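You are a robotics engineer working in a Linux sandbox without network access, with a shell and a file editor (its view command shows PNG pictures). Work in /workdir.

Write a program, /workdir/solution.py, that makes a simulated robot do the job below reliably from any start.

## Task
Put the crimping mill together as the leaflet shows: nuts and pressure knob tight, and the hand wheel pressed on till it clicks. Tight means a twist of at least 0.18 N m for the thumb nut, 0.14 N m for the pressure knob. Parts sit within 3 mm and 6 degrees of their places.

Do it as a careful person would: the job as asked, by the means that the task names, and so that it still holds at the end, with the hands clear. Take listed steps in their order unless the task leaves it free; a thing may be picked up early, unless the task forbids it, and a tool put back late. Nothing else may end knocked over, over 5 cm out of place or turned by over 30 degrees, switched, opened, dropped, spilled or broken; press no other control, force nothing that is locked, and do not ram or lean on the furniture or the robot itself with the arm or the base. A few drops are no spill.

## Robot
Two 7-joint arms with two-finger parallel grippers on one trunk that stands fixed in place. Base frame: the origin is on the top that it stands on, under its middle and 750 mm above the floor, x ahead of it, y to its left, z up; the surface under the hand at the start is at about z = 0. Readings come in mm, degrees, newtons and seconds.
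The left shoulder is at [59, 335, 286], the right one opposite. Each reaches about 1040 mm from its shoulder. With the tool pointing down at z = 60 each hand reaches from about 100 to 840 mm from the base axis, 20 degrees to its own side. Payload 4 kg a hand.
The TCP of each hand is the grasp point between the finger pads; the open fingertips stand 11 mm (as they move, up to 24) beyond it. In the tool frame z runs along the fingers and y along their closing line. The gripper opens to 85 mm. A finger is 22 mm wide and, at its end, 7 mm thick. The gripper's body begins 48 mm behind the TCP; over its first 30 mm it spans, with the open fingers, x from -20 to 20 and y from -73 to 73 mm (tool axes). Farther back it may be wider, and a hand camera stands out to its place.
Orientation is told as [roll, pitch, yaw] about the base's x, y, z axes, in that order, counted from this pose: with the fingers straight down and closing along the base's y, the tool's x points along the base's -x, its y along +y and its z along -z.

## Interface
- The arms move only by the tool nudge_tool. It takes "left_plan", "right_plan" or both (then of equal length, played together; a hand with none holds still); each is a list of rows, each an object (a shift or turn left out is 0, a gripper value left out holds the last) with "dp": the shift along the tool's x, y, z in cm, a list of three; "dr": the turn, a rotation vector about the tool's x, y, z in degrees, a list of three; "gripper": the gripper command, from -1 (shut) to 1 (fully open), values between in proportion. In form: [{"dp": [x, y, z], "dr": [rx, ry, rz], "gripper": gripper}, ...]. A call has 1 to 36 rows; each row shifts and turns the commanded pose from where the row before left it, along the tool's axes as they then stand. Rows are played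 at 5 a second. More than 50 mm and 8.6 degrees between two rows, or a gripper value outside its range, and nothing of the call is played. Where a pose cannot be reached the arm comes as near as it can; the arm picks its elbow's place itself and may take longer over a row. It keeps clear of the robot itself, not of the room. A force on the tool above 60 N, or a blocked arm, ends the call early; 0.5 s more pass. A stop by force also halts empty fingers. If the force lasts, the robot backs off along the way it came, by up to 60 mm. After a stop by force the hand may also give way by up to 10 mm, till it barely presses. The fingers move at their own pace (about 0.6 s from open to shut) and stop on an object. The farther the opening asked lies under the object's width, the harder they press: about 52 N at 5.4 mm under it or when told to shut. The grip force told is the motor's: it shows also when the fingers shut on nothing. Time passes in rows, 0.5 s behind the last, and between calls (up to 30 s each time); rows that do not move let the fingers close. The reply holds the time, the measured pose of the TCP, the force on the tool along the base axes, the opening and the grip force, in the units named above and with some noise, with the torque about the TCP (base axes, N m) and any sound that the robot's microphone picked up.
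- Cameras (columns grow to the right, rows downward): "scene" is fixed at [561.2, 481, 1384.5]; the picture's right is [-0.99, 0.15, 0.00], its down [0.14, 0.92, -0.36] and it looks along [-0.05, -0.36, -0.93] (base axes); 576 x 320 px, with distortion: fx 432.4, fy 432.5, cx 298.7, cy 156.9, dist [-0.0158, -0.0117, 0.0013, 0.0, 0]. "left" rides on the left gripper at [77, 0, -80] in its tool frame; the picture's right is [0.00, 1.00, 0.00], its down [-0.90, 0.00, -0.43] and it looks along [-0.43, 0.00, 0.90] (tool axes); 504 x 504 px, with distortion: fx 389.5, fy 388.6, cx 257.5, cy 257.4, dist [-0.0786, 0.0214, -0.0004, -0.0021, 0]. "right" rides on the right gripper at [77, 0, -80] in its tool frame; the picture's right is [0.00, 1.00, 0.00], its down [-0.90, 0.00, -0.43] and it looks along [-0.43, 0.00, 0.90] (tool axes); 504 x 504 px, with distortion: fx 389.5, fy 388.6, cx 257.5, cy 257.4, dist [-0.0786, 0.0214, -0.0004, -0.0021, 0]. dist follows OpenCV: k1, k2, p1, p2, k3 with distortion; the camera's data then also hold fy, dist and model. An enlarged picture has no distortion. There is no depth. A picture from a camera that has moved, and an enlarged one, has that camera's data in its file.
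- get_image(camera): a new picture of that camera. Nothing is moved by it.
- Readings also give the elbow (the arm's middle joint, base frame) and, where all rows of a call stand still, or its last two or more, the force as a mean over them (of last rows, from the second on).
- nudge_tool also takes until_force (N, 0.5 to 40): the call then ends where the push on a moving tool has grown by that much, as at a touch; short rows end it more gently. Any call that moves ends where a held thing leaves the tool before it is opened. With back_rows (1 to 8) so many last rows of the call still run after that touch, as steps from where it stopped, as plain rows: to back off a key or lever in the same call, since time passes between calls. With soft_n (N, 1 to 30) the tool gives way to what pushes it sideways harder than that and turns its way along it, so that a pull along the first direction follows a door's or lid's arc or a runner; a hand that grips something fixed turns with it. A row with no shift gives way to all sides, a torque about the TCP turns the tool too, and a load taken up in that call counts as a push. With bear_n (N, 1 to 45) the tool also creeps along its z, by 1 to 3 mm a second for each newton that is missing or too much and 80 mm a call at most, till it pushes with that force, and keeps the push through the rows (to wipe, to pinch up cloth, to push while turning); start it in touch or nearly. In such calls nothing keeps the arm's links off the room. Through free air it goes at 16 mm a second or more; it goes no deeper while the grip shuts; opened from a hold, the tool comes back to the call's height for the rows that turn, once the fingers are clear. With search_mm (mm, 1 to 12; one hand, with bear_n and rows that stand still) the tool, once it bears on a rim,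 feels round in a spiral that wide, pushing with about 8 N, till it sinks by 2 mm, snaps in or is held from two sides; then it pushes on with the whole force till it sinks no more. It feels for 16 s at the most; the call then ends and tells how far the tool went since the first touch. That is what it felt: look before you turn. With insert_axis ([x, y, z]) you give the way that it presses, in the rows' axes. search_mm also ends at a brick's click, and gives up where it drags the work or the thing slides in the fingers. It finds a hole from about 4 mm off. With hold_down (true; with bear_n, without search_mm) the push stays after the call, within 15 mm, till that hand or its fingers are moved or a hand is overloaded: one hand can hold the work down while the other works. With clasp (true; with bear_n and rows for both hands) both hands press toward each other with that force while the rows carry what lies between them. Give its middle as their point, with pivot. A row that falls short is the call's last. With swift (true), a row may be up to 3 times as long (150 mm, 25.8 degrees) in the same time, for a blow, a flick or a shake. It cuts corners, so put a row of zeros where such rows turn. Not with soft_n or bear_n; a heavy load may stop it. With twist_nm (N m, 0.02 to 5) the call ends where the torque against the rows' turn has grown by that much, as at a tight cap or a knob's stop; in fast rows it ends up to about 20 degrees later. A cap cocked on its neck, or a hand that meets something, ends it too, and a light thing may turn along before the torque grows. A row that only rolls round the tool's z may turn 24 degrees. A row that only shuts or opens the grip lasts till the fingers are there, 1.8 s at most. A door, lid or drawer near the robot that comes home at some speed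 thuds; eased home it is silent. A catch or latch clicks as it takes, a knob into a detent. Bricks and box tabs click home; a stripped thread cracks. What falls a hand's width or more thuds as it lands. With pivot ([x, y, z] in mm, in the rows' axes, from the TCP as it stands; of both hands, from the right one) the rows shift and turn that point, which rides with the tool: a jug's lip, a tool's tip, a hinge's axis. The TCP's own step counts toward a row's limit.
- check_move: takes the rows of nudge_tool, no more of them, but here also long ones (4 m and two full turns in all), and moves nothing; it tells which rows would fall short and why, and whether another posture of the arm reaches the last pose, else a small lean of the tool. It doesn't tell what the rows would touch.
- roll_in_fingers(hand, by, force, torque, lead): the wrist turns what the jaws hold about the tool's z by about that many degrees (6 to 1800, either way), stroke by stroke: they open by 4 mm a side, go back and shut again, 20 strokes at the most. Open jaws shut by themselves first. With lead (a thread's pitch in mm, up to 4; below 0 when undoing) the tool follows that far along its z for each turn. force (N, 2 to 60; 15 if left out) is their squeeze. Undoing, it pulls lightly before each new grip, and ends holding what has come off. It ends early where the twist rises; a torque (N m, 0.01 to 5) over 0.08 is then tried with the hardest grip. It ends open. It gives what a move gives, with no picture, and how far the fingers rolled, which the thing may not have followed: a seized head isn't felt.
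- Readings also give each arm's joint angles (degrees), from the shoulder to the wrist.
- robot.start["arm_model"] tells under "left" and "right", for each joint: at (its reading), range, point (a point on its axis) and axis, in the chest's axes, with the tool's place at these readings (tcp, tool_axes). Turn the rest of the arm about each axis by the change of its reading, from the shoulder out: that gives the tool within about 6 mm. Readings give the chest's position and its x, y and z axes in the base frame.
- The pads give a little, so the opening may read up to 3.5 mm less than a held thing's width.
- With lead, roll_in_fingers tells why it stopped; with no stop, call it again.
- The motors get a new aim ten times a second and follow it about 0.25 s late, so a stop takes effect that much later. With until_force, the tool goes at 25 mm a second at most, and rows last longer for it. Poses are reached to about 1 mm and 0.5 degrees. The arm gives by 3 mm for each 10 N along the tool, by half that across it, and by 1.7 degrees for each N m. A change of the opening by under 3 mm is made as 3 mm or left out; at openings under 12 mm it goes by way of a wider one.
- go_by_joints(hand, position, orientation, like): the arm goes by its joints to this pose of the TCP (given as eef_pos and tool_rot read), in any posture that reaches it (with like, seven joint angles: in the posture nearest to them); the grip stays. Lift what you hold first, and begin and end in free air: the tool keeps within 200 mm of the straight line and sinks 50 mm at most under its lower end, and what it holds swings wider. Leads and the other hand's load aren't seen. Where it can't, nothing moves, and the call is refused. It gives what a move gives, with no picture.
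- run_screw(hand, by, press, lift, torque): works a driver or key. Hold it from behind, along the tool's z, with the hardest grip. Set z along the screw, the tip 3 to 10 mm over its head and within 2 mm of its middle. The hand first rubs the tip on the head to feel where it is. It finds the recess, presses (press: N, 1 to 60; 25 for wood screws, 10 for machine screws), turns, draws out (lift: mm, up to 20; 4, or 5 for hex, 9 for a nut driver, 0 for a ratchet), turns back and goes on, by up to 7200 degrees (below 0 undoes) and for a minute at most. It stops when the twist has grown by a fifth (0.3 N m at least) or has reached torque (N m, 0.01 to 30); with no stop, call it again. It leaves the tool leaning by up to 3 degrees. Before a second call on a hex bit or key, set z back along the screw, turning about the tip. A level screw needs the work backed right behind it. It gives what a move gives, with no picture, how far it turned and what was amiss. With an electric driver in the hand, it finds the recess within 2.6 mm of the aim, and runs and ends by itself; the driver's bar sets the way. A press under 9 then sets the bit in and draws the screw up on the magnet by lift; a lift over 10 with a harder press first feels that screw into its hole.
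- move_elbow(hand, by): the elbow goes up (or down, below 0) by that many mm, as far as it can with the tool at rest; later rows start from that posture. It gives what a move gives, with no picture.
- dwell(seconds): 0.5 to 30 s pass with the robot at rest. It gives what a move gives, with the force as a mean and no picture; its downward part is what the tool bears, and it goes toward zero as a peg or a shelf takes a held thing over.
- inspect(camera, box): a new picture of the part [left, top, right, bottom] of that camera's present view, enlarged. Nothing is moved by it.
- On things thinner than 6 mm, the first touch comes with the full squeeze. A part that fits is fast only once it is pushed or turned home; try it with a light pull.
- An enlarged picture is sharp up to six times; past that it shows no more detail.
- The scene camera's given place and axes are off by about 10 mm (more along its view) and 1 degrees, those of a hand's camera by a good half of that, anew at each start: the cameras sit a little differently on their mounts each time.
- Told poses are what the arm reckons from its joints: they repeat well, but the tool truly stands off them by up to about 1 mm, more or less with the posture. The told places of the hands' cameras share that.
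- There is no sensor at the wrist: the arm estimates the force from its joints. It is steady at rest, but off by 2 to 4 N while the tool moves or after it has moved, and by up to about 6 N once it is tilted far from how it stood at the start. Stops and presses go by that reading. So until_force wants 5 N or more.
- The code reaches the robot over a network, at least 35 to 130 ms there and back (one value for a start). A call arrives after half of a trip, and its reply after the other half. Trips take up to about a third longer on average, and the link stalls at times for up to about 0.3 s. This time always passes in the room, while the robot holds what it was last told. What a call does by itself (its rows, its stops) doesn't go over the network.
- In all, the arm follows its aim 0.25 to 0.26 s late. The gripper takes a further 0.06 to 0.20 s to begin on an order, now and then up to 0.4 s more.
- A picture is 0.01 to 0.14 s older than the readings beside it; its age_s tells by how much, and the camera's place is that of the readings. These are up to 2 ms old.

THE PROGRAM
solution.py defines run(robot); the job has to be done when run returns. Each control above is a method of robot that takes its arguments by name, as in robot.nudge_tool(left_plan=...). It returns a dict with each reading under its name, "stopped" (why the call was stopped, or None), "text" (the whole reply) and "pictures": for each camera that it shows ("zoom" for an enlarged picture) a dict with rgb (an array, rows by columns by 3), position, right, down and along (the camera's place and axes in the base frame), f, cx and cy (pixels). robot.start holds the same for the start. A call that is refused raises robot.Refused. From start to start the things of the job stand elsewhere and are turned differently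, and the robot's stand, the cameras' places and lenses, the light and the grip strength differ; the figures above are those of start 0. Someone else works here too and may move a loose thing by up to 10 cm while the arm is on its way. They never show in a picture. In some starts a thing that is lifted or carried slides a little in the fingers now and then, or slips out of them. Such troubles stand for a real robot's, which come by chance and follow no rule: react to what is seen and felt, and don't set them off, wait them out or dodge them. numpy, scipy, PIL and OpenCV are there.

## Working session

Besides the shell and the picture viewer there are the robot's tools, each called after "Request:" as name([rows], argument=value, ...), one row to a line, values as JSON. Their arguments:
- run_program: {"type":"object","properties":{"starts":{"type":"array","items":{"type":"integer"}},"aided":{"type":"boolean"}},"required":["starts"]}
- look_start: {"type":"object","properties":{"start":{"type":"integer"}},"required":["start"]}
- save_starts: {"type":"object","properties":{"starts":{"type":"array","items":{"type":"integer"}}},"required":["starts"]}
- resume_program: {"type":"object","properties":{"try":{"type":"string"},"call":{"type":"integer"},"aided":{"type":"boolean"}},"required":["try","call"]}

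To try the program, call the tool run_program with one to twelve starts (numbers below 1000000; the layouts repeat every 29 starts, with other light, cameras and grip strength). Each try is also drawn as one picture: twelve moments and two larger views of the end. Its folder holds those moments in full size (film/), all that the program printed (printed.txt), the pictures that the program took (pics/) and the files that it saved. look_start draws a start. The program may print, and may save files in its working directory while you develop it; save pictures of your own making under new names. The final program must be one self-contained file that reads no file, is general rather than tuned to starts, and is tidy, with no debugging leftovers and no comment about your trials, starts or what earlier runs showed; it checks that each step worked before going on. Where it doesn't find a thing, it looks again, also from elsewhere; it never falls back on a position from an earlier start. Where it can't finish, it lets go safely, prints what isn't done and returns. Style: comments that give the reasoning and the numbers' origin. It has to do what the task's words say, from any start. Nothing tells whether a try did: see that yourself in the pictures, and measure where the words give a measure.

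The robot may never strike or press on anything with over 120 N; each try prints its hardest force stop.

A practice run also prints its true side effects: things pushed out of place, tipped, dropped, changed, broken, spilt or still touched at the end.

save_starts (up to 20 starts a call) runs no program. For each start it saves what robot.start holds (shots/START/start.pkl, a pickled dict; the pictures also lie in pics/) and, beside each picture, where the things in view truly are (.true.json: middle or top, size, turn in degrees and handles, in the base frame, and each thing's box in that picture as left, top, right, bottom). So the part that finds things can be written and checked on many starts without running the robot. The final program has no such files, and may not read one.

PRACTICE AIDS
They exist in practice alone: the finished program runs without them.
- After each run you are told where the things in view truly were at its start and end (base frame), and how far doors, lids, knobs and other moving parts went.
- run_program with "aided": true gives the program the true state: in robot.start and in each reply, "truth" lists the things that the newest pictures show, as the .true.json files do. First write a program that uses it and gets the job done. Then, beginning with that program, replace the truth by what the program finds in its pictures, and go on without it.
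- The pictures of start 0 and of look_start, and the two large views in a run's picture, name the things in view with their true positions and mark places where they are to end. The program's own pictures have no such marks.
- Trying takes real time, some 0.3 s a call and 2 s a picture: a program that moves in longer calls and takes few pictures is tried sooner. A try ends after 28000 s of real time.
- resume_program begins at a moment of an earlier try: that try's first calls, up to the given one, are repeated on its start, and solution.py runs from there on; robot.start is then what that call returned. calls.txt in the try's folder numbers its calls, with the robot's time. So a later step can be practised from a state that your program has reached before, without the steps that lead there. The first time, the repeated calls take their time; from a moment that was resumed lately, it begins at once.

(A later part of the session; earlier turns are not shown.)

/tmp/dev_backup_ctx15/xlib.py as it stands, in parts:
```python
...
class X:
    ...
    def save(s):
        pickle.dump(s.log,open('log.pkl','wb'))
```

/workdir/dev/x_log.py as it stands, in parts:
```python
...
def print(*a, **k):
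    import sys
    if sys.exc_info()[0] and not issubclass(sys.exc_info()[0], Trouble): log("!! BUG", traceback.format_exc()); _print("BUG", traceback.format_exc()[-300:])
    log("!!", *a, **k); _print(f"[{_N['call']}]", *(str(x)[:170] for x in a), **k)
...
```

```bash
cd /workdir/runs; grep -n 'hand wheel at call' -A60 038_start211/log.txt | grep -v 'frame True' | cut -c1-175 | head -62; ls 038_start211/s08[0-4]*.jpg 038_start217/s07[4-9]*.jpg
```

```text
819:== hand wheel at call 793 t 1777.0 real 3530 cpu 446
820-      #794 t=1780.9 real=3.3 nudge_ l n=10  p=[457.6, 289.2, 116.9] r=[12.4, 7.2, 109.0] F=[-1.6, -0.7, 0.1] M=[0.09, -0.36, 0.29] w=85.1 g=0.1  j=[-17, 35, -22, 102, 2, 5
821-      #795 t=1782.6 real=1.6 nudge_ l n=6  p=[431.3, 417.0, 92.2] r=[15.5, 14.6, 96.7] F=[-1.2, -0.1, -0.1] M=[0.0, -0.3, 0.11] w=85.1 g=0.1 
822-      #797 t=1784.0 real=1.1 nudge_ l n=3  p=[438.2, 360.4, 97.8] r=[15.5, 14.5, 96.7] F=[-2.3, 0.1, -0.4] M=[-0.14, -0.42, 0.19] w=85.1 g=0.0 
823-   read hand wheel merit 0.86 at [432.1 366.5  31.4] tilt 5 moved [ 0.11 -0.4   0.33 -4.87 -0.04  0.24]
824-   plan hand wheel  left cost 1.6 drop 0.0 tilt 18 lean 21 hold 1.00 w 45.6
825-      #799 t=1787.6 real=3.0 nudge_ l n=1  p=[438.1, 360.7, 97.6] r=[15.5, 14.5, 96.7] F=[-2.3, 0.1, -0.5] M=[-0.14, -0.42, 0.19] w=55.3 g=0.1 
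826-      #800 t=1789.0 real=1.3 nudge_ l n=4  p=[442.8, 361.8, 87.6] r=[10.8, 15.2, 95.5] F=[-2.6, -0.3, 0.5] M=[0.08, -0.4, 0.16] w=55.3 g=0.0 
827-      #801 t=1791.6 real=2.2 nudge_ l n=10 {'until_force': 8} p=[436.2, 361.0, 52.5] r=[10.4, 14.9, 95.4] F=[-2.3, 0.8, 0.1] M=[-0.03, -0.21, 0.31] w=55.3 g=0.0  j=[-32, 4
828-      #802 t=1793.2 real=2.1 nudge_ l n=1  p=[436.3, 361.1, 52.5] r=[10.3, 14.9, 95.4] F=[-2.5, 1.1, -0.3] M=[-0.05, -0.23, 0.26] w=43.5 g=43.1 
829-      #803 t=1795.2 real=2.4 nudge_ l n=7  p=[443.5, 361.4, 92.6] r=[10.3, 14.9, 95.4] F=[-2.7, 0.3, -0.9] M=[-0.18, -0.41, 0.33] w=43.5 g=43.3 
830-      #804 t=1797.8 real=3.6 nudge_ l n=10  p=[431.3, 124.0, 147.7] r=[-4.2, -4.0, 151.7] F=[-1.9, -0.3, 0.2] M=[-0.01, -0.21, 0.24] w=43.5 g=43.9  j=[46, 30, 22, 101, -8,
831-      #805 t=1800.4 real=3.0 nudge_ l n=10  p=[422.7, -41.1, 165.5] r=[-15.6, 13.3, -152.1] F=[-1.5, -0.1, -0.4] M=[-0.16, -0.22, 0.09] w=43.5 g=43.5  j=[74, 49, 40, 70, -
832-      #806 t=1802.2 real=2.2 move_e l n=0 {'by': 300} p=[423.3, -40.4, 165.5] r=[-15.7, 13.2, -152.2] F=[-2.1, -0.1, 0.1] M=[-0.02, -0.3, -0.16] w=43.5 g=43.4 ['left hand 
833-      #807 t=1803.2 real=1.2 nudge_ l n=2  p=[422.8, -45.7, 163.5] r=[-15.8, 14.2, -150.1] F=[-1.7, -0.5, 1.0] M=[0.02, -0.31, 0.09] w=43.5 g=43.4 
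835-      #809 t=1805.2 real=2.6 nudge_ l n=6  p=[423.4, -45.3, 54.2] r=[-15.3, 14.2, -150.0] F=[-1.6, -0.3, 0.7] M=[-0.06, -0.26, 0.05] w=43.5 g=44.0 
836-   load firm 0.75 n 336 slid 0.87 SLID moved [-2.82  0.36  4.19 -0.05  0.4  -0.12]
837-      #812 t=1807.5 real=2.3 nudge_ l n=4  p=[424.0, -45.8, 68.2] r=[-15.3, 14.2, -150.0] F=[-2.4, -1.5, 1.1] M=[0.15, -0.28, -0.08] w=43.5 g=43.8 
838-   load firm 0.80 n 336 slid 0.89 SLID moved [-3.21  0.34  4.64 -0.07  0.86  0.03]
839-      #815 t=1809.8 real=2.3 nudge_ l n=4  p=[424.1, -46.0, 54.4] r=[-15.3, 14.2, -150.0] F=[-0.9, -0.4, 0.4] M=[-0.13, -0.13, 0.0] w=43.5 g=43.2 
841-      #816 t=1811.2 real=1.5 nudge_ l n=3  p=[430.4, -41.9, 59.6] r=[-15.7, 13.6, -149.7] F=[-0.7, -2.2, -0.4] M=[0.2, -0.08, 0.05] w=43.5 g=43.4 
842-   load firm 0.90 n 206 slid 0.90  moved [ 0.15  0.05  0.12  0.04 -0.19 -0.39]
844-      #819 t=1813.2 real=4.8 nudge_ l n=6 {'until_force': 8} p=[434.2, -39.4, 59.6] r=[-15.8, 13.4, -149.8] F=[-1.8, -1.8, 1.2] M=[-0.12, -0.15, 0.0] w=43.5 g=43.1 ["stopp
845-      #820 t=1814.8 real=6.4 nudge_ l n=8 {'until_force': 10} p=[434.3, -39.9, 59.7] r=[-15.4, 13.6, -150.3] F=[-2.9, -1.7, 0.5] M=[-0.19, -0.28, 0.03] w=43.5 g=43.9 ["sto
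846-      #821 t=1816.2 real=2.4 nudge_ l n=4 {'until_force': 12} p=[426.0, -45.5, 59.8] r=[-15.4, 13.6, -150.3] F=[-1.2, -0.7, 0.0] M=[0.05, -0.08, 0.08] w=43.5 g=43.9 
847-      #822 t=1818.0 real=2.1 nudge_ l n=6  p=[425.4, -44.5, 59.7] r=[-15.3, 13.5, -149.8] F=[-1.5, -0.8, -0.1] M=[0.11, -0.16, 0.07] w=43.5 g=43.9 
848-   load firm 0.84 n 348 slid 0.86  moved [-0.09  0.02 -0.08 -0.07 -0.1   0.25]
850-      #825 t=1820.4 real=2.2 nudge_ l n=2  p=[430.0, -41.4, 59.3] r=[-15.8, 13.8, -150.0] F=[-1.8, -0.7, -0.9] M=[0.05, -0.14, -0.06] w=43.5 g=43.5 
851-   load firm 0.91 n 206 slid 0.91  moved [ 0.23  0.01  0.05  0.08 -0.26 -0.21]
853-      #828 t=1822.5 real=4.5 nudge_ l n=6 {'until_force': 8} p=[434.1, -39.2, 59.9] r=[-15.7, 13.4, -150.1] F=[-1.7, -0.8, -0.2] M=[0.09, -0.05, 0.15] w=43.5 g=43.7 ["stop
854-      #829 t=1824.3 real=6.5 nudge_ l n=8 {'until_force': 10} p=[433.9, -39.1, 60.1] r=[-15.5, 13.8, -150.2] F=[-1.4, -1.3, -0.9] M=[0.2, -0.04, 0.21] w=43.5 g=43.5 ["stop
855-      #830 t=1825.7 real=2.2 nudge_ l n=4 {'until_force': 12} p=[425.7, -45.2, 59.7] r=[-15.5, 14.3, -150.2] F=[0.0, -0.9, -0.1] M=[0.04, 0.02, 0.14] w=43.5 g=43.3 
856-      #831 t=1827.5 real=1.7 nudge_ l n=6  p=[425.3, -45.1, 59.4] r=[-15.5, 14.3, -150.2] F=[-1.9, -1.3, 0.3] M=[0.06, -0.47, 0.07] w=43.5 g=43.7 
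857-   load firm 0.85 n 346 slid 0.85  moved [-0.12  0.07 -0.04 -0.11 -0.33  0.37]
859-      #834 t=1829.7 real=1.9 nudge_ l n=2  p=[430.7, -41.5, 60.0] r=[-15.5, 14.3, -149.8] F=[-3.5, -1.4, 0.6] M=[0.09, -0.43, 0.06] w=43.5 g=43.1 
860-   load firm 0.89 n 202 slid 0.92  moved [ 0.37 -0.1   0.08  0.09 -0.39 -0.25]
862-      #837 t=1831.8 real=5.1 nudge_ l n=6 {'until_force': 8} p=[433.9, -39.5, 57.9] r=[-15.7, 14.5, -150.6] F=[-1.7, -1.0, 0.3] M=[0.11, -0.27, 0.16] w=43.5 g=43.2 ["stopp
863-      #838 t=1833.8 real=12.2 nudge_ l n=8 {'until_force': 10} p=[435.7, -38.7, 57.4] r=[-15.6, 14.3, -150.0] F=[-2.0, -1.1, -1.4] M=[-0.11, -0.25, 0.02] w=43.1 g=41.6 ["s
864-      #839 t=1835.2 real=3.9 nudge_ l n=4 {'until_force': 12} p=[426.0, -45.7, 58.4] r=[-15.6, 14.8, -149.5] F=[-1.5, -0.3, 1.0] M=[-0.17, -0.13, 0.13] w=42.8 g=40.1 
865-      #840 t=1837.0 real=1.9 nudge_ l n=6  p=[425.1, -46.0, 61.5] r=[-15.4, 14.8, -149.9] F=[-1.1, -1.6, 0.5] M=[0.09, -0.04, 0.09] w=42.8 g=39.8 
866-   load firm 0.34 n 339 slid 0.87 SLID moved [-0.08 -0.22  2.52  0.06 -5.3   0.24]
867-      #843 t=1839.1 real=2.0 nudge_ l n=3  p=[425.0, -45.5, 75.2] r=[-15.4, 14.8, -149.9] F=[-0.9, -1.6, 0.6] M=[0.07, -0.05, -0.01] w=42.8 g=40.2 
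868-   load firm 0.39 n 342 slid 0.90 SLID moved [-0.05 -0.25  2.44  0.09 -5.39  0.25]
869-      #846 t=1841.4 real=2.0 nudge_ l n=3  p=[424.8, -45.2, 61.0] r=[-15.4, 14.8, -149.9] F=[-2.1, -1.4, 0.4] M=[0.05, -0.32, 0.11] w=42.8 g=39.9 
871-      #847 t=1842.6 real=2.1 nudge_ l n=2  p=[430.2, -43.5, 61.6] r=[-16.0, 20.1, -151.8] F=[-2.3, -0.8, 0.7] M=[-0.05, -0.22, -0.09] w=42.8 g=39.9 
872-   load firm 0.89 n 332 slid 0.87  moved [ 0.5  -0.05 -0.04 -0.04 -0.98  0.29]
874-      #850 t=1844.0 real=2.4 nudge_ l n=2  p=[429.8, -44.2, 61.6] r=[-16.1, 21.0, -151.3] F=[-2.5, -0.8, 0.8] M=[0.02, -0.18, -0.1] w=42.8 g=40.0 
875-   load firm 0.87 n 330 slid 0.86  moved [ 0.02  0.01 -0.03  0.01 -0.03 -0.01]
877-      #853 t=1846.1 real=5.5 nudge_ l n=6 {'until_force': 8} p=[433.0, -41.6, 62.8] r=[-16.2, 20.6, -151.6] F=[-3.1, -1.9, 0.8] M=[-0.03, -0.11, -0.03] w=42.8 g=40.1 ["sto
878-      #854 t=1847.9 real=7.0 nudge_ l n=8 {'until_force': 10} p=[432.9, -41.5, 62.8] r=[-15.9, 20.6, -151.7] F=[-2.9, -1.2, 0.9] M=[-0.23, -0.09, 0.14] w=42.8 g=40.0 ["sto
879-      #855 t=1849.2 real=2.4 nudge_ l n=4 {'until_force': 12} p=[424.4, -46.9, 62.6] r=[-15.9, 21.1, -151.7] F=[-1.2, -0.7, 0.6] M=[-0.08, -0.14, 0.09] w=42.8 g=39.7 
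--
935:== hand wheel at call 910 t 1906.4 real 3767 cpu 463
936-      #911 t=1909.7 real=1.9 nudge_ l n=10  p=[500.1, 156.7, 250.6] r=[25.1, 5.4, 161.5] F=[-2.3, 0.3, -0.6] M=[0.11, -0.26, 0.35] w=85.1 g=0.1  j=[2, 25, -4, 91, -26, 67,
937-      #912 t=1912.2 real=1.5 nudge_ l n=10  p=[469.7, 232.4, 184.4] r=[12.3, -17.6, -142.7] F=[-0.6, -0.8, -0.3] M=[0.11, -0.22, 0.22] w=85.1 g=0.1  j=[7, 27, 13, 100, -29
938-      #913 t=1914.8 real=1.5 nudge_ l n=10  p=[440.4, 306.0, 123.1] r=[-10.6, -15.4, -84.4] F=[-1.6, -0.2, 0.3] M=[0.02, -0.58, 0.22] w=85.1 g=0.0  j=[10, 33, 27, 106, -32
939-      #915 t=1916.1 real=0.7 nudge_ l n=3  p=[435.1, 368.3, 95.8] r=[-10.5, -15.3, -84.5] F=[-1.2, -0.8, 0.4] M=[0.18, -0.15, 0.42] w=85.1 g=0.0 
940-   read hand wheel merit 0.78 at [431.8 367.5  28.7] tilt 7 moved [  0.43  -0.12  -0.54 -20.54  -2.48   4.7 ]
941-   plan hand wheel  left cost 2.9 drop 0.0 tilt 21 lean 15 hold 1.00 w 45.6
942-      #917 t=1918.5 real=1.3 nudge_ l n=1  p=[435.2, 368.0, 96.1] r=[-10.5, -15.2, -84.6] F=[-1.1, -0.8, 0.5] M=[0.18, -0.13, 0.41] w=54.3 g=0.0 
943-      #918 t=1919.7 real=0.7 nudge_ l n=3  p=[437.0, 370.2, 84.7] r=[-5.1, -20.2, -84.9] F=[-0.9, -0.5, 0.9] M=[0.03, -0.07, 0.1] w=54.3 g=0.1 
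944-      #919 t=1922.2 real=1.5 nudge_ l n=10 {'until_force': 8} p=[434.5, 369.5, 49.5] r=[-5.2, -20.2, -84.9] F=[-0.7, -0.2, 0.4] M=[-0.08, -0.21, 0.17] w=54.3 g=0.0  j=[-6,
038_start211/s0811_load.jpg
038_start211/s0814_load.jpg
038_start211/s0818_load.jpg
038_start211/s0824_load.jpg
038_start211/s0827_load.jpg
038_start211/s0833_load.jpg
038_start211/s0836_load.jpg
038_start211/s0842_load.jpg
038_start211/s0845_load.jpg
038_start211/s0849_load.jpg
038_start217/s0747_load.jpg
038_start217/s0750_load.jpg
038_start217/s0762_seathandwheel.jpg
038_start217/s0775_seathandwheel.jpg
038_start217/s0779_examhandwheel.jpg
038_start217/s0787_load.jpg
038_start217/s0790_load.jpg
038_start217/s0794_load.jpg
```

```bash
cd /workdir/runs; python3 -c "
from PIL import Image
fs=['038_start211/s0811_load.jpg','038_start211/s0824_load.jpg','038_start217/s0790_load.jpg']
ims=[Image.open(f) for f in fs]; print([i.size for i in ims])
W=max(i.size[0] for i in ims); H=sum(i.size[1] for i in ims)
o=Image.new('RGB',(W,H)); y=0
for i in ims: o.paste(i,(0,y)); y+=i.size[1]
o.save('/tmp/v.png')
"; ls 038_start211/pics | wc -l; ls 038_start211/pics | sed -n '1,5p'; cat /workdir/dev/x_log.py | head -120
```

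```text
[(1008, 504), (1008, 504), (1008, 504)]
634
000_left.json
000_left.png
000_right.json
000_right.png
000_scene.json


# ---- development only: logging, overlays, state
import pickle, time, os, traceback, glob
np.set_printoptions(precision=2, suppress=True, linewidth=200)
_LOG = open("log.txt", "w")
_N = {"call": 0, "pic": 0, "t0": time.time()}
_print = print
def log(*a, **k):
    _print(*a, file=_LOG, **k); _LOG.flush()
def print(*a, **k):
    import sys
    if sys.exc_info()[0] and not issubclass(sys.exc_info()[0], Trouble): log("!! BUG", traceback.format_exc()); _print("BUG", traceback.format_exc()[-300:])
    log("!!", *a, **k); _print(f"[{_N['call']}]", *(str(x)[:170] for x in a), **k)
_call = Link.call
def _logged(self, control, **a):
    t = time.time()
    r = _call(self, control, **a)
    _N["call"] += 1
    if control not in ("inspect", "get_image"):
        side = a.get("hand") or ("left" if "left_plan" in a else "right")
        rows = a.get(side + "_plan", [])
        opts = {k: v for k, v in a.items() if not k.endswith("_plan") and k != "hand"}
        extra = [l[:150] for l in r["text"].split("\n") if not l.startswith(("left_", "right_", "chest", "time_s", "left joints", "right joints", "stops so far"))]
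        if any("leant" in l or "limit" in l or "heard" in l or "blocked" in l for l in extra): log(f"   NOTE #{_N['call']} {side} F={r.get(side+'_wrist_force')}", extra)
        log(f"      #{_N['call']} t={r.get('time_s')} real={time.time()-t:.1f} {control[:6]} {side[0]} n={len(rows)} {opts or ''} p={r.get(side+'_eef_pos')} r={r.get(side+'_tool_rot')} F={r.get(side+'_wrist_force')} M={r.get(side+'_moment')} w={r.get(side+'_width')} g={r.get(side+'_grip_force')} {extra or ''}" + (f" j={[round(v) for v in r[side+'_joint angles']]}" if len(rows) > 9 else ""))
    return r
Link.call = _logged
def snap(tag, views, items, others=()):
    ims = []
    for v in views[-4:]:
        im = np.ascontiguousarray(v.rgb.copy())
        for shape, pose in items:
            if pose is not None:
                for u in v.project(carry(pose, v.edges_of(shape, pose, [o for o in others if o[0] is not shape])[0])):
                    cv2.circle(im, (int(u[0] * 16), int(u[1] * 16)), 12, (0, 255, 0), -1, cv2.LINE_AA, 4)
        ims.append(im)
    h = max(i.shape[0] for i in ims)
    cv2.imwrite(f"s{_N['call']:04d}_{tag.replace(' ', '')}.jpg", np.hstack([np.pad(i, ((0, h - i.shape[0]), (0, 0), (0, 0))) for i in ims])[:, :, ::-1], [1, 82])
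_FITS = []
_fit = fit_edges
def fit_edges(*a, **k):
    f = _fit(*a, **k); _FITS.append(f); del _FITS[:-60]
    return f
def spy(owner, name, after, before=None):
    inner = owner[name] if isinstance(owner, dict) else getattr(owner, name)
    def outer(*a, **k):
        memo = before(*a, **k) if before else None
        r = inner(*a, **k)
        after(r, memo, *a, **k)
        return r
    owner.__setitem__(name, outer) if isinstance(owner, dict) else setattr(owner, name, outer)
def fresh(value=None):
    _FITS.clear(); return value
def _read(r, memo, views, kind, place, floor, others, known=()):
    if r[1] is not None:
        log(f"   read {kind.name} merit {r[0]:.2f} at {carry(r[1], kind.middle).round(1)} tilt {kind.tilt(r[1]):.0f}" + (f" moved {twist_of(inverse(known[0]) @ r[1])}" if known else ""))
    if known: snap("exam" + kind.name, views, [(kind.shape, r[1])], others)
spy(globals(), "read_part", _read)
spy(globals(), "leaflet_in", lambda r, m, views: (log("   leaflet", None if r is None else twist_of(r)), snap("leaf", views, [(LEAFLET.shape, r)])))
spy(globals(), "recognise", lambda r, m, views, kind, *a, **k: log(f"   recognise {kind.name} {r.support:.2f} {r.pose[:3, 3]}") if len(a[0]) == 1 else None)
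spy(Job, "find_leaflet", lambda r, m, job, hand: log("   leaflet fit", twist_of(job.leaflet.pose), max(f.support for f in _FITS[-7:])))
spy(Job, "calibrate", lambda r, m, job, hand, *a: log("   mount", hand.side, twist_of(hand.mount), "frame", twist_of(job.frame.pose)))
spy(Job, "list_contents", lambda r, m, job, tray, views: snap("tray", views, [(t.kind.shape, t.pose) for t in job.standing()]))
spy(Job, "turn_down", lambda r, m, job, hand, seat: log("   turned", r, twist_of(inverse(job.frame.pose @ seat) @ hand.pose @ hand.load_pose)))
spy(globals(), "read_tumbled", lambda r, m, views, kind, c, reach, others: (log(f"   tumbled {kind.name} merit {r[0]:.2f}", None if r[1] is None else (carry(r[1], kind.middle).round(1), round(kind.tilt(r[1])))), snap("tumbled", views, [(kind.shape, r[1])], others)))
spy(Job, "seek", lambda r, m, job, kind: log("   sought", kind.name))
spy(Job, "choose_front", lambda r, m, job: log("   front", heading(job.frame.pose[:3, 0])))
def _sf(r, before, job, views):
    f = max(_FITS[::-1], key=lambda f: (f.pose is job.frame.pose, f.support))
    log(f"   frame {r.support > 0.5 or r.count < 40} sup {f.support:.2f} n {f.count} moved {twist_of(inverse(before) @ f.pose)}")
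    if f.support < 0.65: snap("frame", views, [(FRAME.shape, f.pose)], job.around(job.frame))
spy(Job, "match_frame", _sf, lambda job, views: fresh(job.frame.pose))
def _sl(r, before, job, hand):
    log(f"   load firm {_FITS[0].support:.2f} n {_FITS[0].count} slid {max(f.support for f in _FITS[1:]):.2f} {'SLID' if r[2] else ''} moved {twist_of(r[1].pose @ inverse(before))}")
    snap("load", r[0], [(hand.load.kind.shape, r[0][0].tool @ r[1].pose)])
spy(Job, "match_load", _sl, lambda job, hand: fresh(hand.load_pose))
_merit = merit
def merit(fit, kind, views, others, whole=True):
    m = _merit(fit, kind, views, others, whole)
    if not whole: _SEAT.append((round(float(m), 2), fit.count, round(float(fit.pose[2, 3]), 1))); _SEAT_VIEWS[:] = [views, others]
    return m
_SEAT, _SEAT_VIEWS = [], []
_ss = Job.sight_seat
def sight_seat(job, hand, thing, seat, allowed=SEATED):
    _SEAT.clear()
    try: return _ss(job, hand, thing, seat, allowed)
    finally:
        log(f"   seat {thing.kind.name} off {twist_of(inverse(job.frame.pose @ seat) @ thing.pose)} {len(_SEAT)} {sorted(_SEAT[-int((thing.kind.entry+4)/3+1+2*(thing.kind.round_about==0)+4*(not thing.kind.thread)+23*(thing.kind is WHEEL)):], reverse=True)[:3]}")
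        if _SEAT: snap("seat" + thing.kind.name, _SEAT_VIEWS[0], [(thing.kind.shape, thing.pose)], _SEAT_VIEWS[1])
Job.sight_seat = sight_seat
spy(Job, "drag_free", lambda r, m, job, t: log(f"   dragged {t.kind.name} from {m} to {t.middle} lost {t.lost}"), lambda job, t: t.middle)
spy(Job, "examine", lambda p, m, job, t, old: p and log(f"   plan {t.kind.name} {'PARK ' + str(round(t.kind.tilt(p.target))) + str(p.target[:3, 3]) if p.seat is None else ''} {p.hand.side} cost {p.cost:.1f} drop {p.drop:.1f} tilt {tilt_of(t.pose @ p.grip):.0f} lean {tilt_of(p.target @ p.grip):.0f} hold {p.faces.hold(p.grip):.2f} w {p.faces.width}"))
spy(Job, "insert", lambda r, m, job, hand, seat: log("   inserted", twist_of(inverse(job.frame.pose @ seat) @ hand.pose @ hand.load_pose)))
KINDS = {k.name: k for k in (*PARTS, FRAME, ROLLER_TRAY, YOKE_TRAY, BARE_TRAY, LEAFLET)}
def save_state(job, kind):
    th = lambda t: (t.kind.name, t.pose, t.seat, t.set_down, t.lost)
    st = dict(frame=th(job.frame), leaflet=th(job.leaflet), trays=[th(t) for t in job.trays], parts=[th(t) for t in job.parts],
              hands=[(h.mount, h.offset, dict(h.lens, rgb=np.zeros(h.lens["rgb"].shape, bool))) for h in job.hands], arm_model=job.link.readings["arm_model"], readings={k: v for k, v in job.link.readings.items() if k != "pictures"})
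    pickle.dump(st, open(f"state_{_N['call']}.pkl", "wb"))
    log(f"== {kind.name} at call {_N['call']} t {job.link.readings['time_s']} real {time.time()-_N['t0']:.0f} cpu {time.process_time():.0f}")
spy(Job, "fit", lambda *a: None, save_state)
def load_state(robot, path):
    st = pickle.load(open(path, "rb"))
    _N["call"] = int(path.split("_")[-1][:-4])
    class R:
        def __getattr__(s, n): return getattr(robot, n)
    r = R(); r.start = dict(st["readings"], pictures={s: h[2] for s, h in zip(("left", "right"), st["hands"])})
    job = Job(r)
    def th(n, p, s, d, l=False):
        t = Thing(KINDS[n], p); t.seat, t.set_down, t.lost = s, d, l; return t
    job.frame, job.leaflet = th(*st["frame"]), th(*st["leaflet"])
    job.trays, job.parts = [th(*t) for t in st["trays"]], [th(*t) for t in st["parts"]]
    for h, (m, o, _) in zip(job.hands, st["hands"]): h.mount, h.offset = m, o; h.aim = h.pose; h.leaflet = job.leaflet.pose
    return job
def guarded(job, steps):
    for step in steps:
        try: step()
        except Trouble as trouble: print("Stopped:", trouble)
        except Exception:
```

View /tmp/v.png

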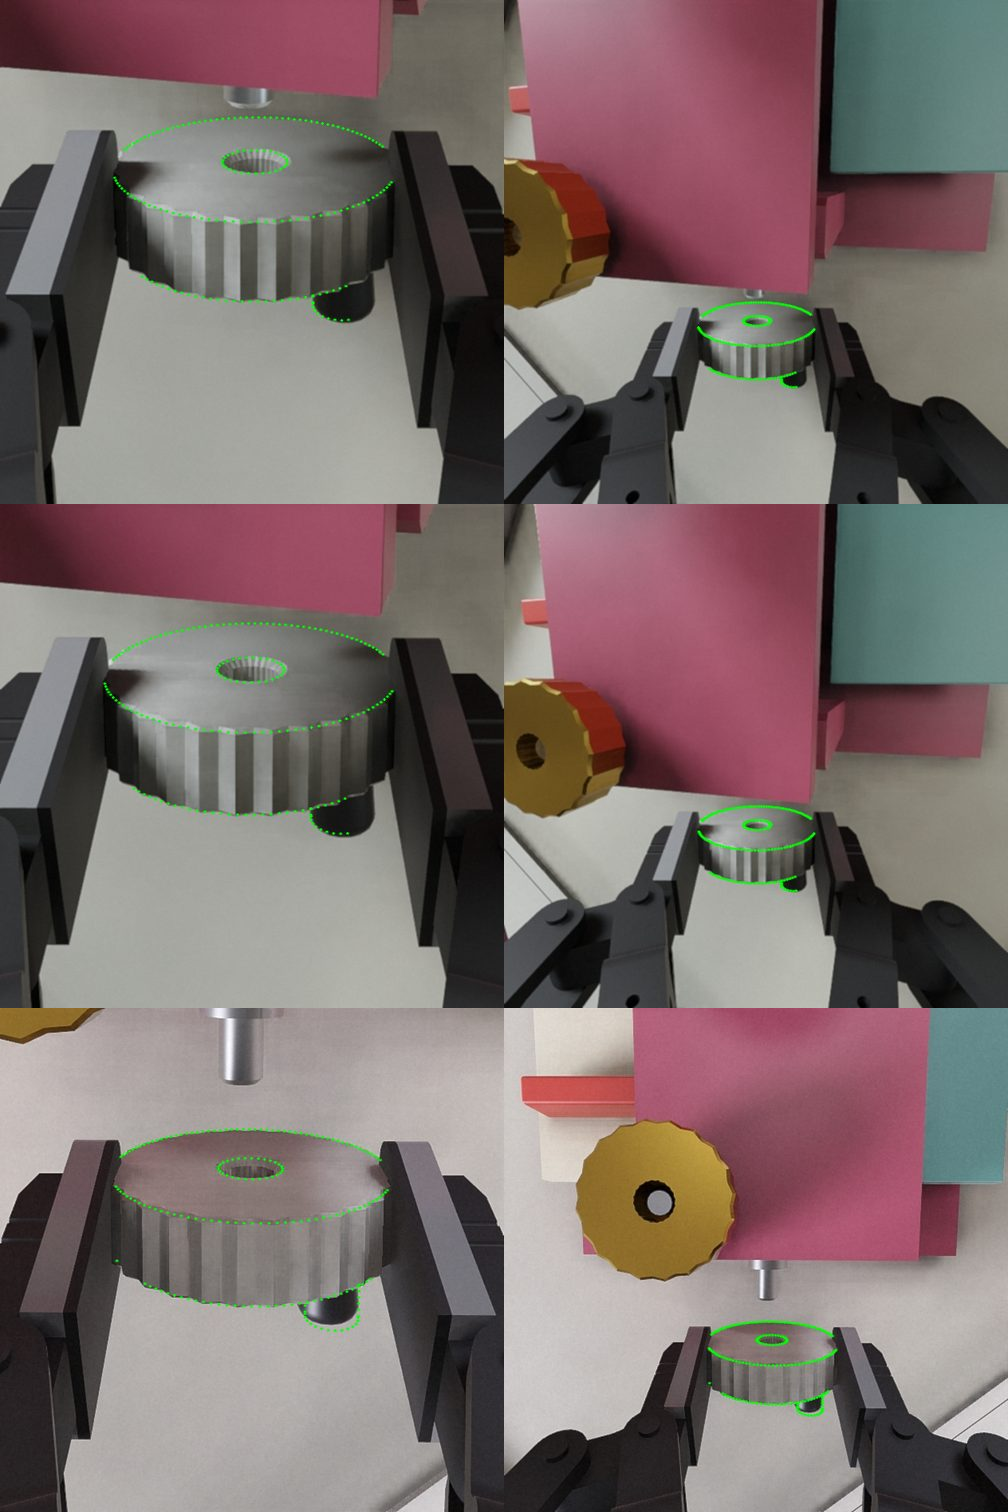

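```bash
cd /workdir/dev; cat dv.py | head -70; ls ../runs/038_start211/pics | tail -30 | tr '\n' ' '; cat ../runs/038_start211/pics/$(ls ../runs/038_start211/pics | grep zoom.json | tail -1); grep -n "def look" -A32 m3_arm.py
```

```text
import pickle,sys,glob,time
import numpy as np, cv2
from sheet import sheet
np.set_printoptions(precision=2,suppress=True,linewidth=170)
def load(*names):
    for n in names:
        exec(compile(open(f'/workdir/dev/{n}.py').read(),n+'.py','exec'),globals())
def cam_of(p):
    C=np.eye(4); M=np.array([p['right'],p['down'],p['along']]).T
    U,_,V=np.linalg.svd(M); C[:3,:3]=U@V; C[:3,3]=p['position']; return C
def overlay(view,items,scale=1,others=()):
    im=cv2.resize(view.rgb,None,fx=scale,fy=scale,interpolation=cv2.INTER_CUBIC) if scale!=1 else view.rgb.copy()
    im=np.ascontiguousarray(im)
    for k,(sh,T) in enumerate(items):
        pts,_=view.edges_of(sh,T,others)
        for u in view.project(carry(T,pts)):
            u=(u+.5)*scale-.5
            cv2.circle(im,(int(round(u[0]*16)),int(round(u[1]*16))),14,[(0,255,0),(0,80,255),(255,255,0),(255,0,255)][k%4],-1,cv2.LINE_AA,4)
    return im
import json
def zv(f):
    j=json.load(open(f[:-4]+'.json')); rgb=np.ascontiguousarray(cv2.imread(f)[:,:,::-1])
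    told=upright(j['down'],j['along'],j['position'])
    return View(rgb,j['f'],(j['cx'],j['cy']),told,[(hand_shape(85,False),told@inverse(NOMINAL_MOUNT))])
def sv(S,k):
    d=S['views'][k]
    return View(cv2.imdecode(d['rgb'],1),d['f'],d['c'],d['camera'],[(hand_shape(85,False),d['told']@inverse(NOMINAL_MOUNT))] if k!='scene' else [])
load(*[f[:-3] for f in sorted(glob.glob('m[0-8]_*.py'))])
def run_state(run, call=None):
    fs=sorted(glob.glob(f'/workdir/runs/{run}/state_*.pkl'),key=lambda f:int(f.split('_')[-1][:-4]))
    return pickle.load(open(fs[0] if call is None else f'/workdir/runs/{run}/state_{call}.pkl','rb'))
def run_view(run, call, mount=None, opening=85):
    f=glob.glob(f'/workdir/runs/{run}/pics/{call:03d}_zoom.png')[0]; v=zv(f); v.told=v.camera.copy(); v.tool=v.told@inverse(NOMINAL_MOUNT)
    v.blockers=[(hand_shape(round(opening),False),v.tool)]
    if mount is not None: v.camera=v.told@mount
    return v
def pano(run, first, mount):
    h=Hand.__new__(Hand); h.lens={'rgb':np.zeros((504,504,3)),'f':389.5}; it=iter(range(first,first+4))
    h.picture=lambda box: run_view(run,next(it),mount)
    return h.panorama()
KINDS = {k.name: k for k in (*PARTS, FRAME, ROLLER_TRAY, YOKE_TRAY, BARE_TRAY, LEAFLET)}
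def job_from(run, call):
    st=run_state(run,call)
    class R: pass
    r=R(); r.start=dict(st["readings"], pictures={s: h[2] for s, h in zip(("left", "right"), st["hands"])})
    job=Job(r)
    def th(n,p,s,d,l=False):
        t=Thing(KINDS[n],p); t.seat,t.set_down,t.lost=s,d,l; return t
    job.frame, job.leaflet = th(*st["frame"]), th(*st["leaflet"])
    job.trays, job.parts = [th(*t) for t in st["trays"]], [th(*t) for t in st["parts"]]
    for h,(m,o,_) in zip(job.hands,st["hands"]): h.mount,h.offset=m,o; h.aim=h.pose; h.leaflet=job.leaflet.pose
    return job
def place(h,P):
    h.link.readings[f'{h.side}_eef_pos']=P[:3,3]-h.offset; h.link.readings[f'{h.side}_tool_rot']=Rotation.from_matrix((P@inverse(FINGERS_DOWN))[:3,:3]).as_euler('xyz',degrees=True); h.aim=h.pose
def told(p,r):
    P=shift(p); P[:3,:3]=Rotation.from_euler('xyz',r,degrees=True).as_matrix(); return P@FINGERS_DOWN
def pics_before(run, call):
    """numbers of the zoom pictures, in the order taken, with my call numbers"""
    zs=sorted(int(f.split('/')[-1].split('_')[0]) for f in glob.glob(f'/workdir/runs/{run}/pics/*_zoom.png'))
    calls=[int(l.split()[0]) for l in open(f'/workdir/runs/{run}/calls.txt') if 'inspect' in l]
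    return dict(zip(calls,zs))
def graded(view,shape,pose,others=(),scale=2,crop=None):
    pts,n=view.edges_of(shape,pose,others); px=view.project(carry(pose,pts)); pl,st=view.steps_across(px,n,3)
    al=max(1.2,.2*view.scale_at(pose[:3,3])); ag=(np.sqrt(np.clip((st-FAINT)/(PLAIN-FAINT),0,1))*(np.abs(pl)<al)).max(1)
    im=cv2.resize(view.rgb,None,fx=scale,fy=scale,interpolation=cv2.INTER_CUBIC)
    for u,a in zip(px,ag):
        u=(u+.5)*scale-.5; cv2.circle(im,(int(u[0]*16),int(u[1]*16)),20,(0,255,0) if a>.5 else (255,0,0),-1,cv2.LINE_AA,4)
    return im
949_zoom.json 949_zoom.png 958_zoom.json 958_zoom.png 959_zoom.json 959_zoom.png 968_zoom.json 968_zoom.png 972_zoom.json 972_zoom.png 974_zoom.json 974_zoom.png 986_zoom.json 986_zoom.png 988_zoom.json 988_zoom.png 989_zoom.json 989_zoom.png 991_zoom.json 991_zoom.png 992_zoom.json 992_zoom.png 994_zoom.json 994_zoom.png 995_zoom.json 995_zoom.png 998_zoom.json 998_zoom.png 999_zoom.json 999_zoom.png {"position": [340.9, -95.2, 103.1], "right": [-0.5553, 0.8317, 0.0057], "down": [0.5996, 0.3956, 0.6957], "along": [0.5763, 0.3897, -0.7183], "f": 366.5, "cx": 256.0, "cy": 257.1, "age_s": 0.048}287:    def look(self, point=None, field=None):
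288-        """A picture of all that the camera sees, or enlarged on a field (mm) round a point."""
289-        size = np.array(self.lens["rgb"].shape[1::-1])
290-        middle, half = size / 2, size / 2
291-        if point is not None:
292-            local = carry(inverse(self.pose @ NOMINAL_MOUNT @ self.mount), point)
293-            slope = local[:2] / max(local[2], 1)
294-            bent = 1 + self.lens["dist"][0] * min(slope @ slope, 1)
295-            half = np.clip(self.lens["f"] * field / 2 / max(local[2], 1), size / 12, size / 2)
296-            middle = np.clip((self.lens["cx"], self.lens["cy"]) + self.lens["f"] * slope * bent, half, size - half)
297-        return self.picture(np.r_[middle - half, middle + half])
298-
299-    def panorama(self):
300-        """All that the camera sees at twice the sharpness, joined from four enlarged quarters."""
301-        size = np.array(self.lens["rgb"].shape[1::-1])
302-        tiles = [self.picture(np.r_[corner, corner + 0.54 * size]) for corner in 0.46 * size * np.array(list(np.ndindex(2, 2)))]
303-        focal, whole = 2 * self.lens["f"], tuple(2 * size + 40)
304-        centre, total, weights = np.array(whole) / 2, 0.0, 1e-6
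305-        for tile in tiles:
306-            scale = focal / tile.focal
307-            move = np.c_[scale * np.eye(2), centre - scale * tile.centre]
308-            fade = np.outer(*(np.minimum(np.arange(n), np.arange(n)[::-1]) for n in tile.size[::-1])).astype(np.float32)
309-            weight = cv2.warpAffine(fade, move, whole)[..., None] + 1e-3 * cv2.warpAffine(
310-                np.ones_like(fade), move, whole, borderValue=1e-2)[..., None]
311-            total += weight * cv2.warpAffine(tile.rgb, move, whole, borderMode=cv2.BORDER_REPLICATE)
312-            weights += weight
313-        view = View(np.rint(total / weights).astype(np.uint8), focal, centre, tiles[0].camera, tiles[0].blockers)
314-        view.told = tiles[0].told
315-        return view
316-
317-    def picture(self, box):
318-        picture = self.call("inspect", camera=self.side, box=[int(round(v)) for v in box])["pictures"]["zoom"]
319-        told = upright(picture["down"], picture["along"], picture["position"])
```

```bash
cd /workdir/dev; grep -n "class Shape" -A125 m0_geom.py; sed -n 108,131p m1_parts.py
```

```text
114:class Shape:
115-    """A thing as the program knows it: edges to match in pictures, and boxes and rods that hide and block."""
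116-
117-    def __init__(self, spacing=2.0, rough=0.2, backdrop=False, fillet=0.0):
118-        """spacing is that of the edge points, and rough how far the true edges stray from them (mm), as on a knurl.
119-
120-        A backdrop is a thing in whose outline others are to be sought. fillet is the radius of its boxes' edges.
121-        """
122-        self.spacing, self.rough, self.backdrop, self.fillet = spacing, rough, backdrop, fillet
123-        self.points, self.tangents, self.sunk = np.zeros((0, 3)), np.zeros((0, 3)), np.zeros(0)
124-        self.boxes, self.rods, self.outlined = [], [], []
125-
126-    def add_edge(self, points, tangents, sunk=0.0):
127-        """sunk is the depth of an edge that lies in a hollow which the boxes leave out."""
128-        self.points, self.tangents = np.vstack([self.points, points]), np.vstack([self.tangents, tangents])
129-        self.sunk = np.r_[self.sunk, np.full(len(points), sunk)]
130-
131-    def line(self, a, b, sunk=0.0):
132-        a, b = np.array(a, float), np.array(b, float)
133-        count = max(1, int(np.linalg.norm(b - a) / self.spacing))
134-        at = (np.arange(count)[:, None] + 0.5) / count
135-        self.add_edge(a + (b - a) * at, np.tile(unit(b - a), (count, 1)), sunk)
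136-
137-    def rectangle(self, x0, x1, y0, y1, z, sunk=0.0):
138-        corners = [(x0, y0, z), (x1, y0, z), (x1, y1, z), (x0, y1, z)]
139-        for a, b in zip(corners, corners[1:] + corners[:1]):
140-            self.line(a, b, sunk)
141-
142-    def slot(self, x, y, z, half_width, half_length, chamfer):
143-        """A slot along y in a top face: the outer and the inner edge of its chamfer."""
144-        for wider in (0, chamfer):
145-            self.rectangle(x - half_width - wider, x + half_width + wider, y - half_length - wider,
146-                           y + half_length + wider, z - chamfer + wider, chamfer - wider)
147-
148-    def arc(self, centre, axis, radius, first=0, last=360, least=4):
149-        """Part of a circle round a coordinate axis (0, 1 or 2); angles count from the next axis."""
150-        u, v = np.eye(3)[(axis + 1) % 3], np.eye(3)[(axis + 2) % 3]
151-        count = max(least, int(np.radians(last - first) * radius / self.spacing))
152-        at = np.radians(first + (last - first) * (np.arange(count)[:, None] + 0.5) / count)
153-        self.add_edge(centre + radius * (np.cos(at) * u + np.sin(at) * v), np.cos(at) * v - np.sin(at) * u)
154-
155-    def box(self, x0, x1, y0, y1, z0, z1, edges=True):
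156-        low, high = np.minimum((x0, y0, z0), (x1, y1, z1)), np.maximum((x0, y0, z0), (x1, y1, z1))
157-        self.boxes.append((shift((low + high) / 2), (high - low) / 2))
158-        if edges:
159-            self.rectangle(x0, x1, y0, y1, z0)
160-            self.rectangle(x0, x1, y0, y1, z1)
161-            for x, y in itertools.product((x0, x1), (y0, y1)):
162-                self.line((x, y, z0), (x, y, z1))
163-
164-    def rod(self, centre, axis, first, last, radius, rims=(1, 1), outline=True):
165-        """A cylinder along a coordinate axis, from centre + first to centre + last."""
166-        along = np.eye(3)[axis]
167-        entry = (shift(centre + along * (first + last) / 2) @ swing(EZ, along), radius, abs(last - first) / 2)
168-        self.rods.append(entry)
169-        if outline:
170-            self.outlined.append(entry)
171-        for end, wanted in zip((first, last), rims):
172-            if wanted:
173-                self.arc(centre + along * end, axis, radius)
174-
175-    def include(self, other, pose):
176-        """Adds another shape, which stands at this pose."""
177-        self.add_edge(carry(pose, other.points), other.tangents @ pose[:3, :3].T, other.sunk)
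178-        for mine, its in ((self.boxes, other.boxes), (self.rods, other.rods), (self.outlined, other.outlined)):
179-            mine += [(pose @ place, *sizes) for place, *sizes in its]
180-
181-    def edges_from(self, eye):
182-        """The edge points that this eye sees and their tangents, with the outlines that the rods have from there."""
183-        points, tangents = [self.points], [self.tangents]
184-        for pose, radius, half in self.outlined:
185-            local = carry(inverse(pose), eye)
186-            reach = np.hypot(*local[:2])
187-            if reach > 1.5 * radius:
188-                count = max(2, int(2 * half / self.spacing))
189-                z = ((np.arange(count) + 0.5) / count * 2 - 1) * half
190-                for side in (-1, 1):
191-                    at = np.arctan2(local[1], local[0]) + side * np.arccos(radius / reach)
192-                    touch = np.tile((radius * np.cos(at), radius * np.sin(at)), (count, 1))
193-                    points.append(carry(pose, np.c_[touch, z]))
194-                    tangents.append(np.tile(pose[:3, 2], (count, 1)))
195-        points, tangents = np.vstack(points), np.vstack(tangents)
196-        probes = points.copy()
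197-        probes[:len(self.sunk), 2] += self.sunk
198-        seen = (self.entry(eye, probes, -0.15) >= 1) & (np.abs((unit(points - eye) * tangents).sum(1)) < 0.97)
199-        if self.fillet:
200-            # A rounded edge shows up to 0.41 radii inside the sharp one; an outline, less so as a face comes edge on.
201-            outward, across = self.diagonals, unit(np.cross(tangents, points - eye))
202-            facing = np.abs((outward * across).sum(1, keepdims=True))
203-            points = points - self.fillet * outward * (2 ** 0.5 - 1 / np.where(facing > 0.5 ** 0.5, facing, 1))
204-        return points[seen], tangents[seen]
205-
206-    def entry(self, eye, points, margin):
207-        """Where the ray from the eye (0) through each point (1) enters the shape, grown by the margin; inf for a miss."""
208-        first = np.full(len(points), np.inf)
209-        with np.errstate(divide="ignore", invalid="ignore"):
210-            for pose, half in self.boxes:
211-                start, ray = (eye - pose[:3, 3]) @ pose[:3, :3], pose[:3, :3].T @ (points - eye).T
212-                t0, t1 = (-half - margin - start)[:, None] / ray, (half + margin - start)[:, None] / ray
213-                enter, leave = np.minimum(t0, t1).max(0), np.maximum(t0, t1).min(0)
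214-                first = np.where((enter < leave) & (leave > 0) & (enter < first), enter, first)
215-            for pose, radius, half in self.rods:
216-                start, ray = (eye - pose[:3, 3]) @ pose[:3, :3], (points - eye) @ pose[:3, :3]
217-                a, b = (ray[:, :2] ** 2).sum(1), ray[:, :2] @ start[:2]
218-                root = np.sqrt(b * b - a * (start[:2] @ start[:2] - (radius + margin) ** 2))
219-                t0, t1 = (-half - margin - start[2]) / ray[:, 2], (half + margin - start[2]) / ray[:, 2]
220-                enter = np.maximum((-b - root) / a, np.minimum(t0, t1))
221-                leave = np.minimum((-b + root) / a, np.maximum(t0, t1))
222-                first = np.where((enter < leave) & (leave > 0) & (enter < first), enter, first)
223-        return first
224-
225-    def sketch(self, eye):
226-        """A thinned-out look from the eye's side: 100 edge points, their tangents, and 60 points on the faces."""
227-        return self.sketch_from(tuple(np.rint(unit(eye - self.middle) * 8)))
228-
229-    @functools.cache
230-    def sketch_from(self, direction):
231-        eye = self.middle + 20 * self.radius * unit(direction)
232-        points, tangents = self.edges_from(eye)
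233-        # Edges of a rare direction get more than their share, else any long line would match a long part.
234-        axes = np.abs(tangents).argmax(1)
235-        shares = np.cumsum(np.bincount(axes)[axes] ** -0.5)
236-        some = np.searchsorted(shares, (np.arange(100) + 0.5) / 100 * shares[-1])
237-        faces = self.skin[self.entry(eye, self.skin, -0.15) >= 1]
238-        return points[some], tangents[some], faces[np.linspace(0, len(faces) - 1, 60).astype(int)]
239-
    for (x, y), radius in zip(STUDS + ((0, 0),), (3.75, 3.75, 4.3)):
        for z in (-4, 4):
            shape.arc(np.array([x, y, z]), 2, radius, least=16)
    return shape


def nut_shape():
    shape = Shape(1.13, rough=0.35)
    shape.rod(ORIGIN, 2, 5.8, 14.3, 12.8, rims=(1, 0))
    shape.rod(ORIGIN, 2, 0, 5.8, 7, rims=(1, 0))
    shape.arc(15 * EZ, 2, 12.1)
    for z in (0, 15):
        shape.arc(z * EZ, 2, 3.2)
    return shape


def knob_shape():
    shape = Shape(1.13, rough=0.65)
    shape.rod(ORIGIN, 2, 21.9, 33.9, 16.8, rims=(1, 0))
    shape.rod(ORIGIN, 2, 0, 21.9, 4, rims=(1, 0))
    shape.arc(34.9 * EZ, 2, 16.0)
    return shape
```

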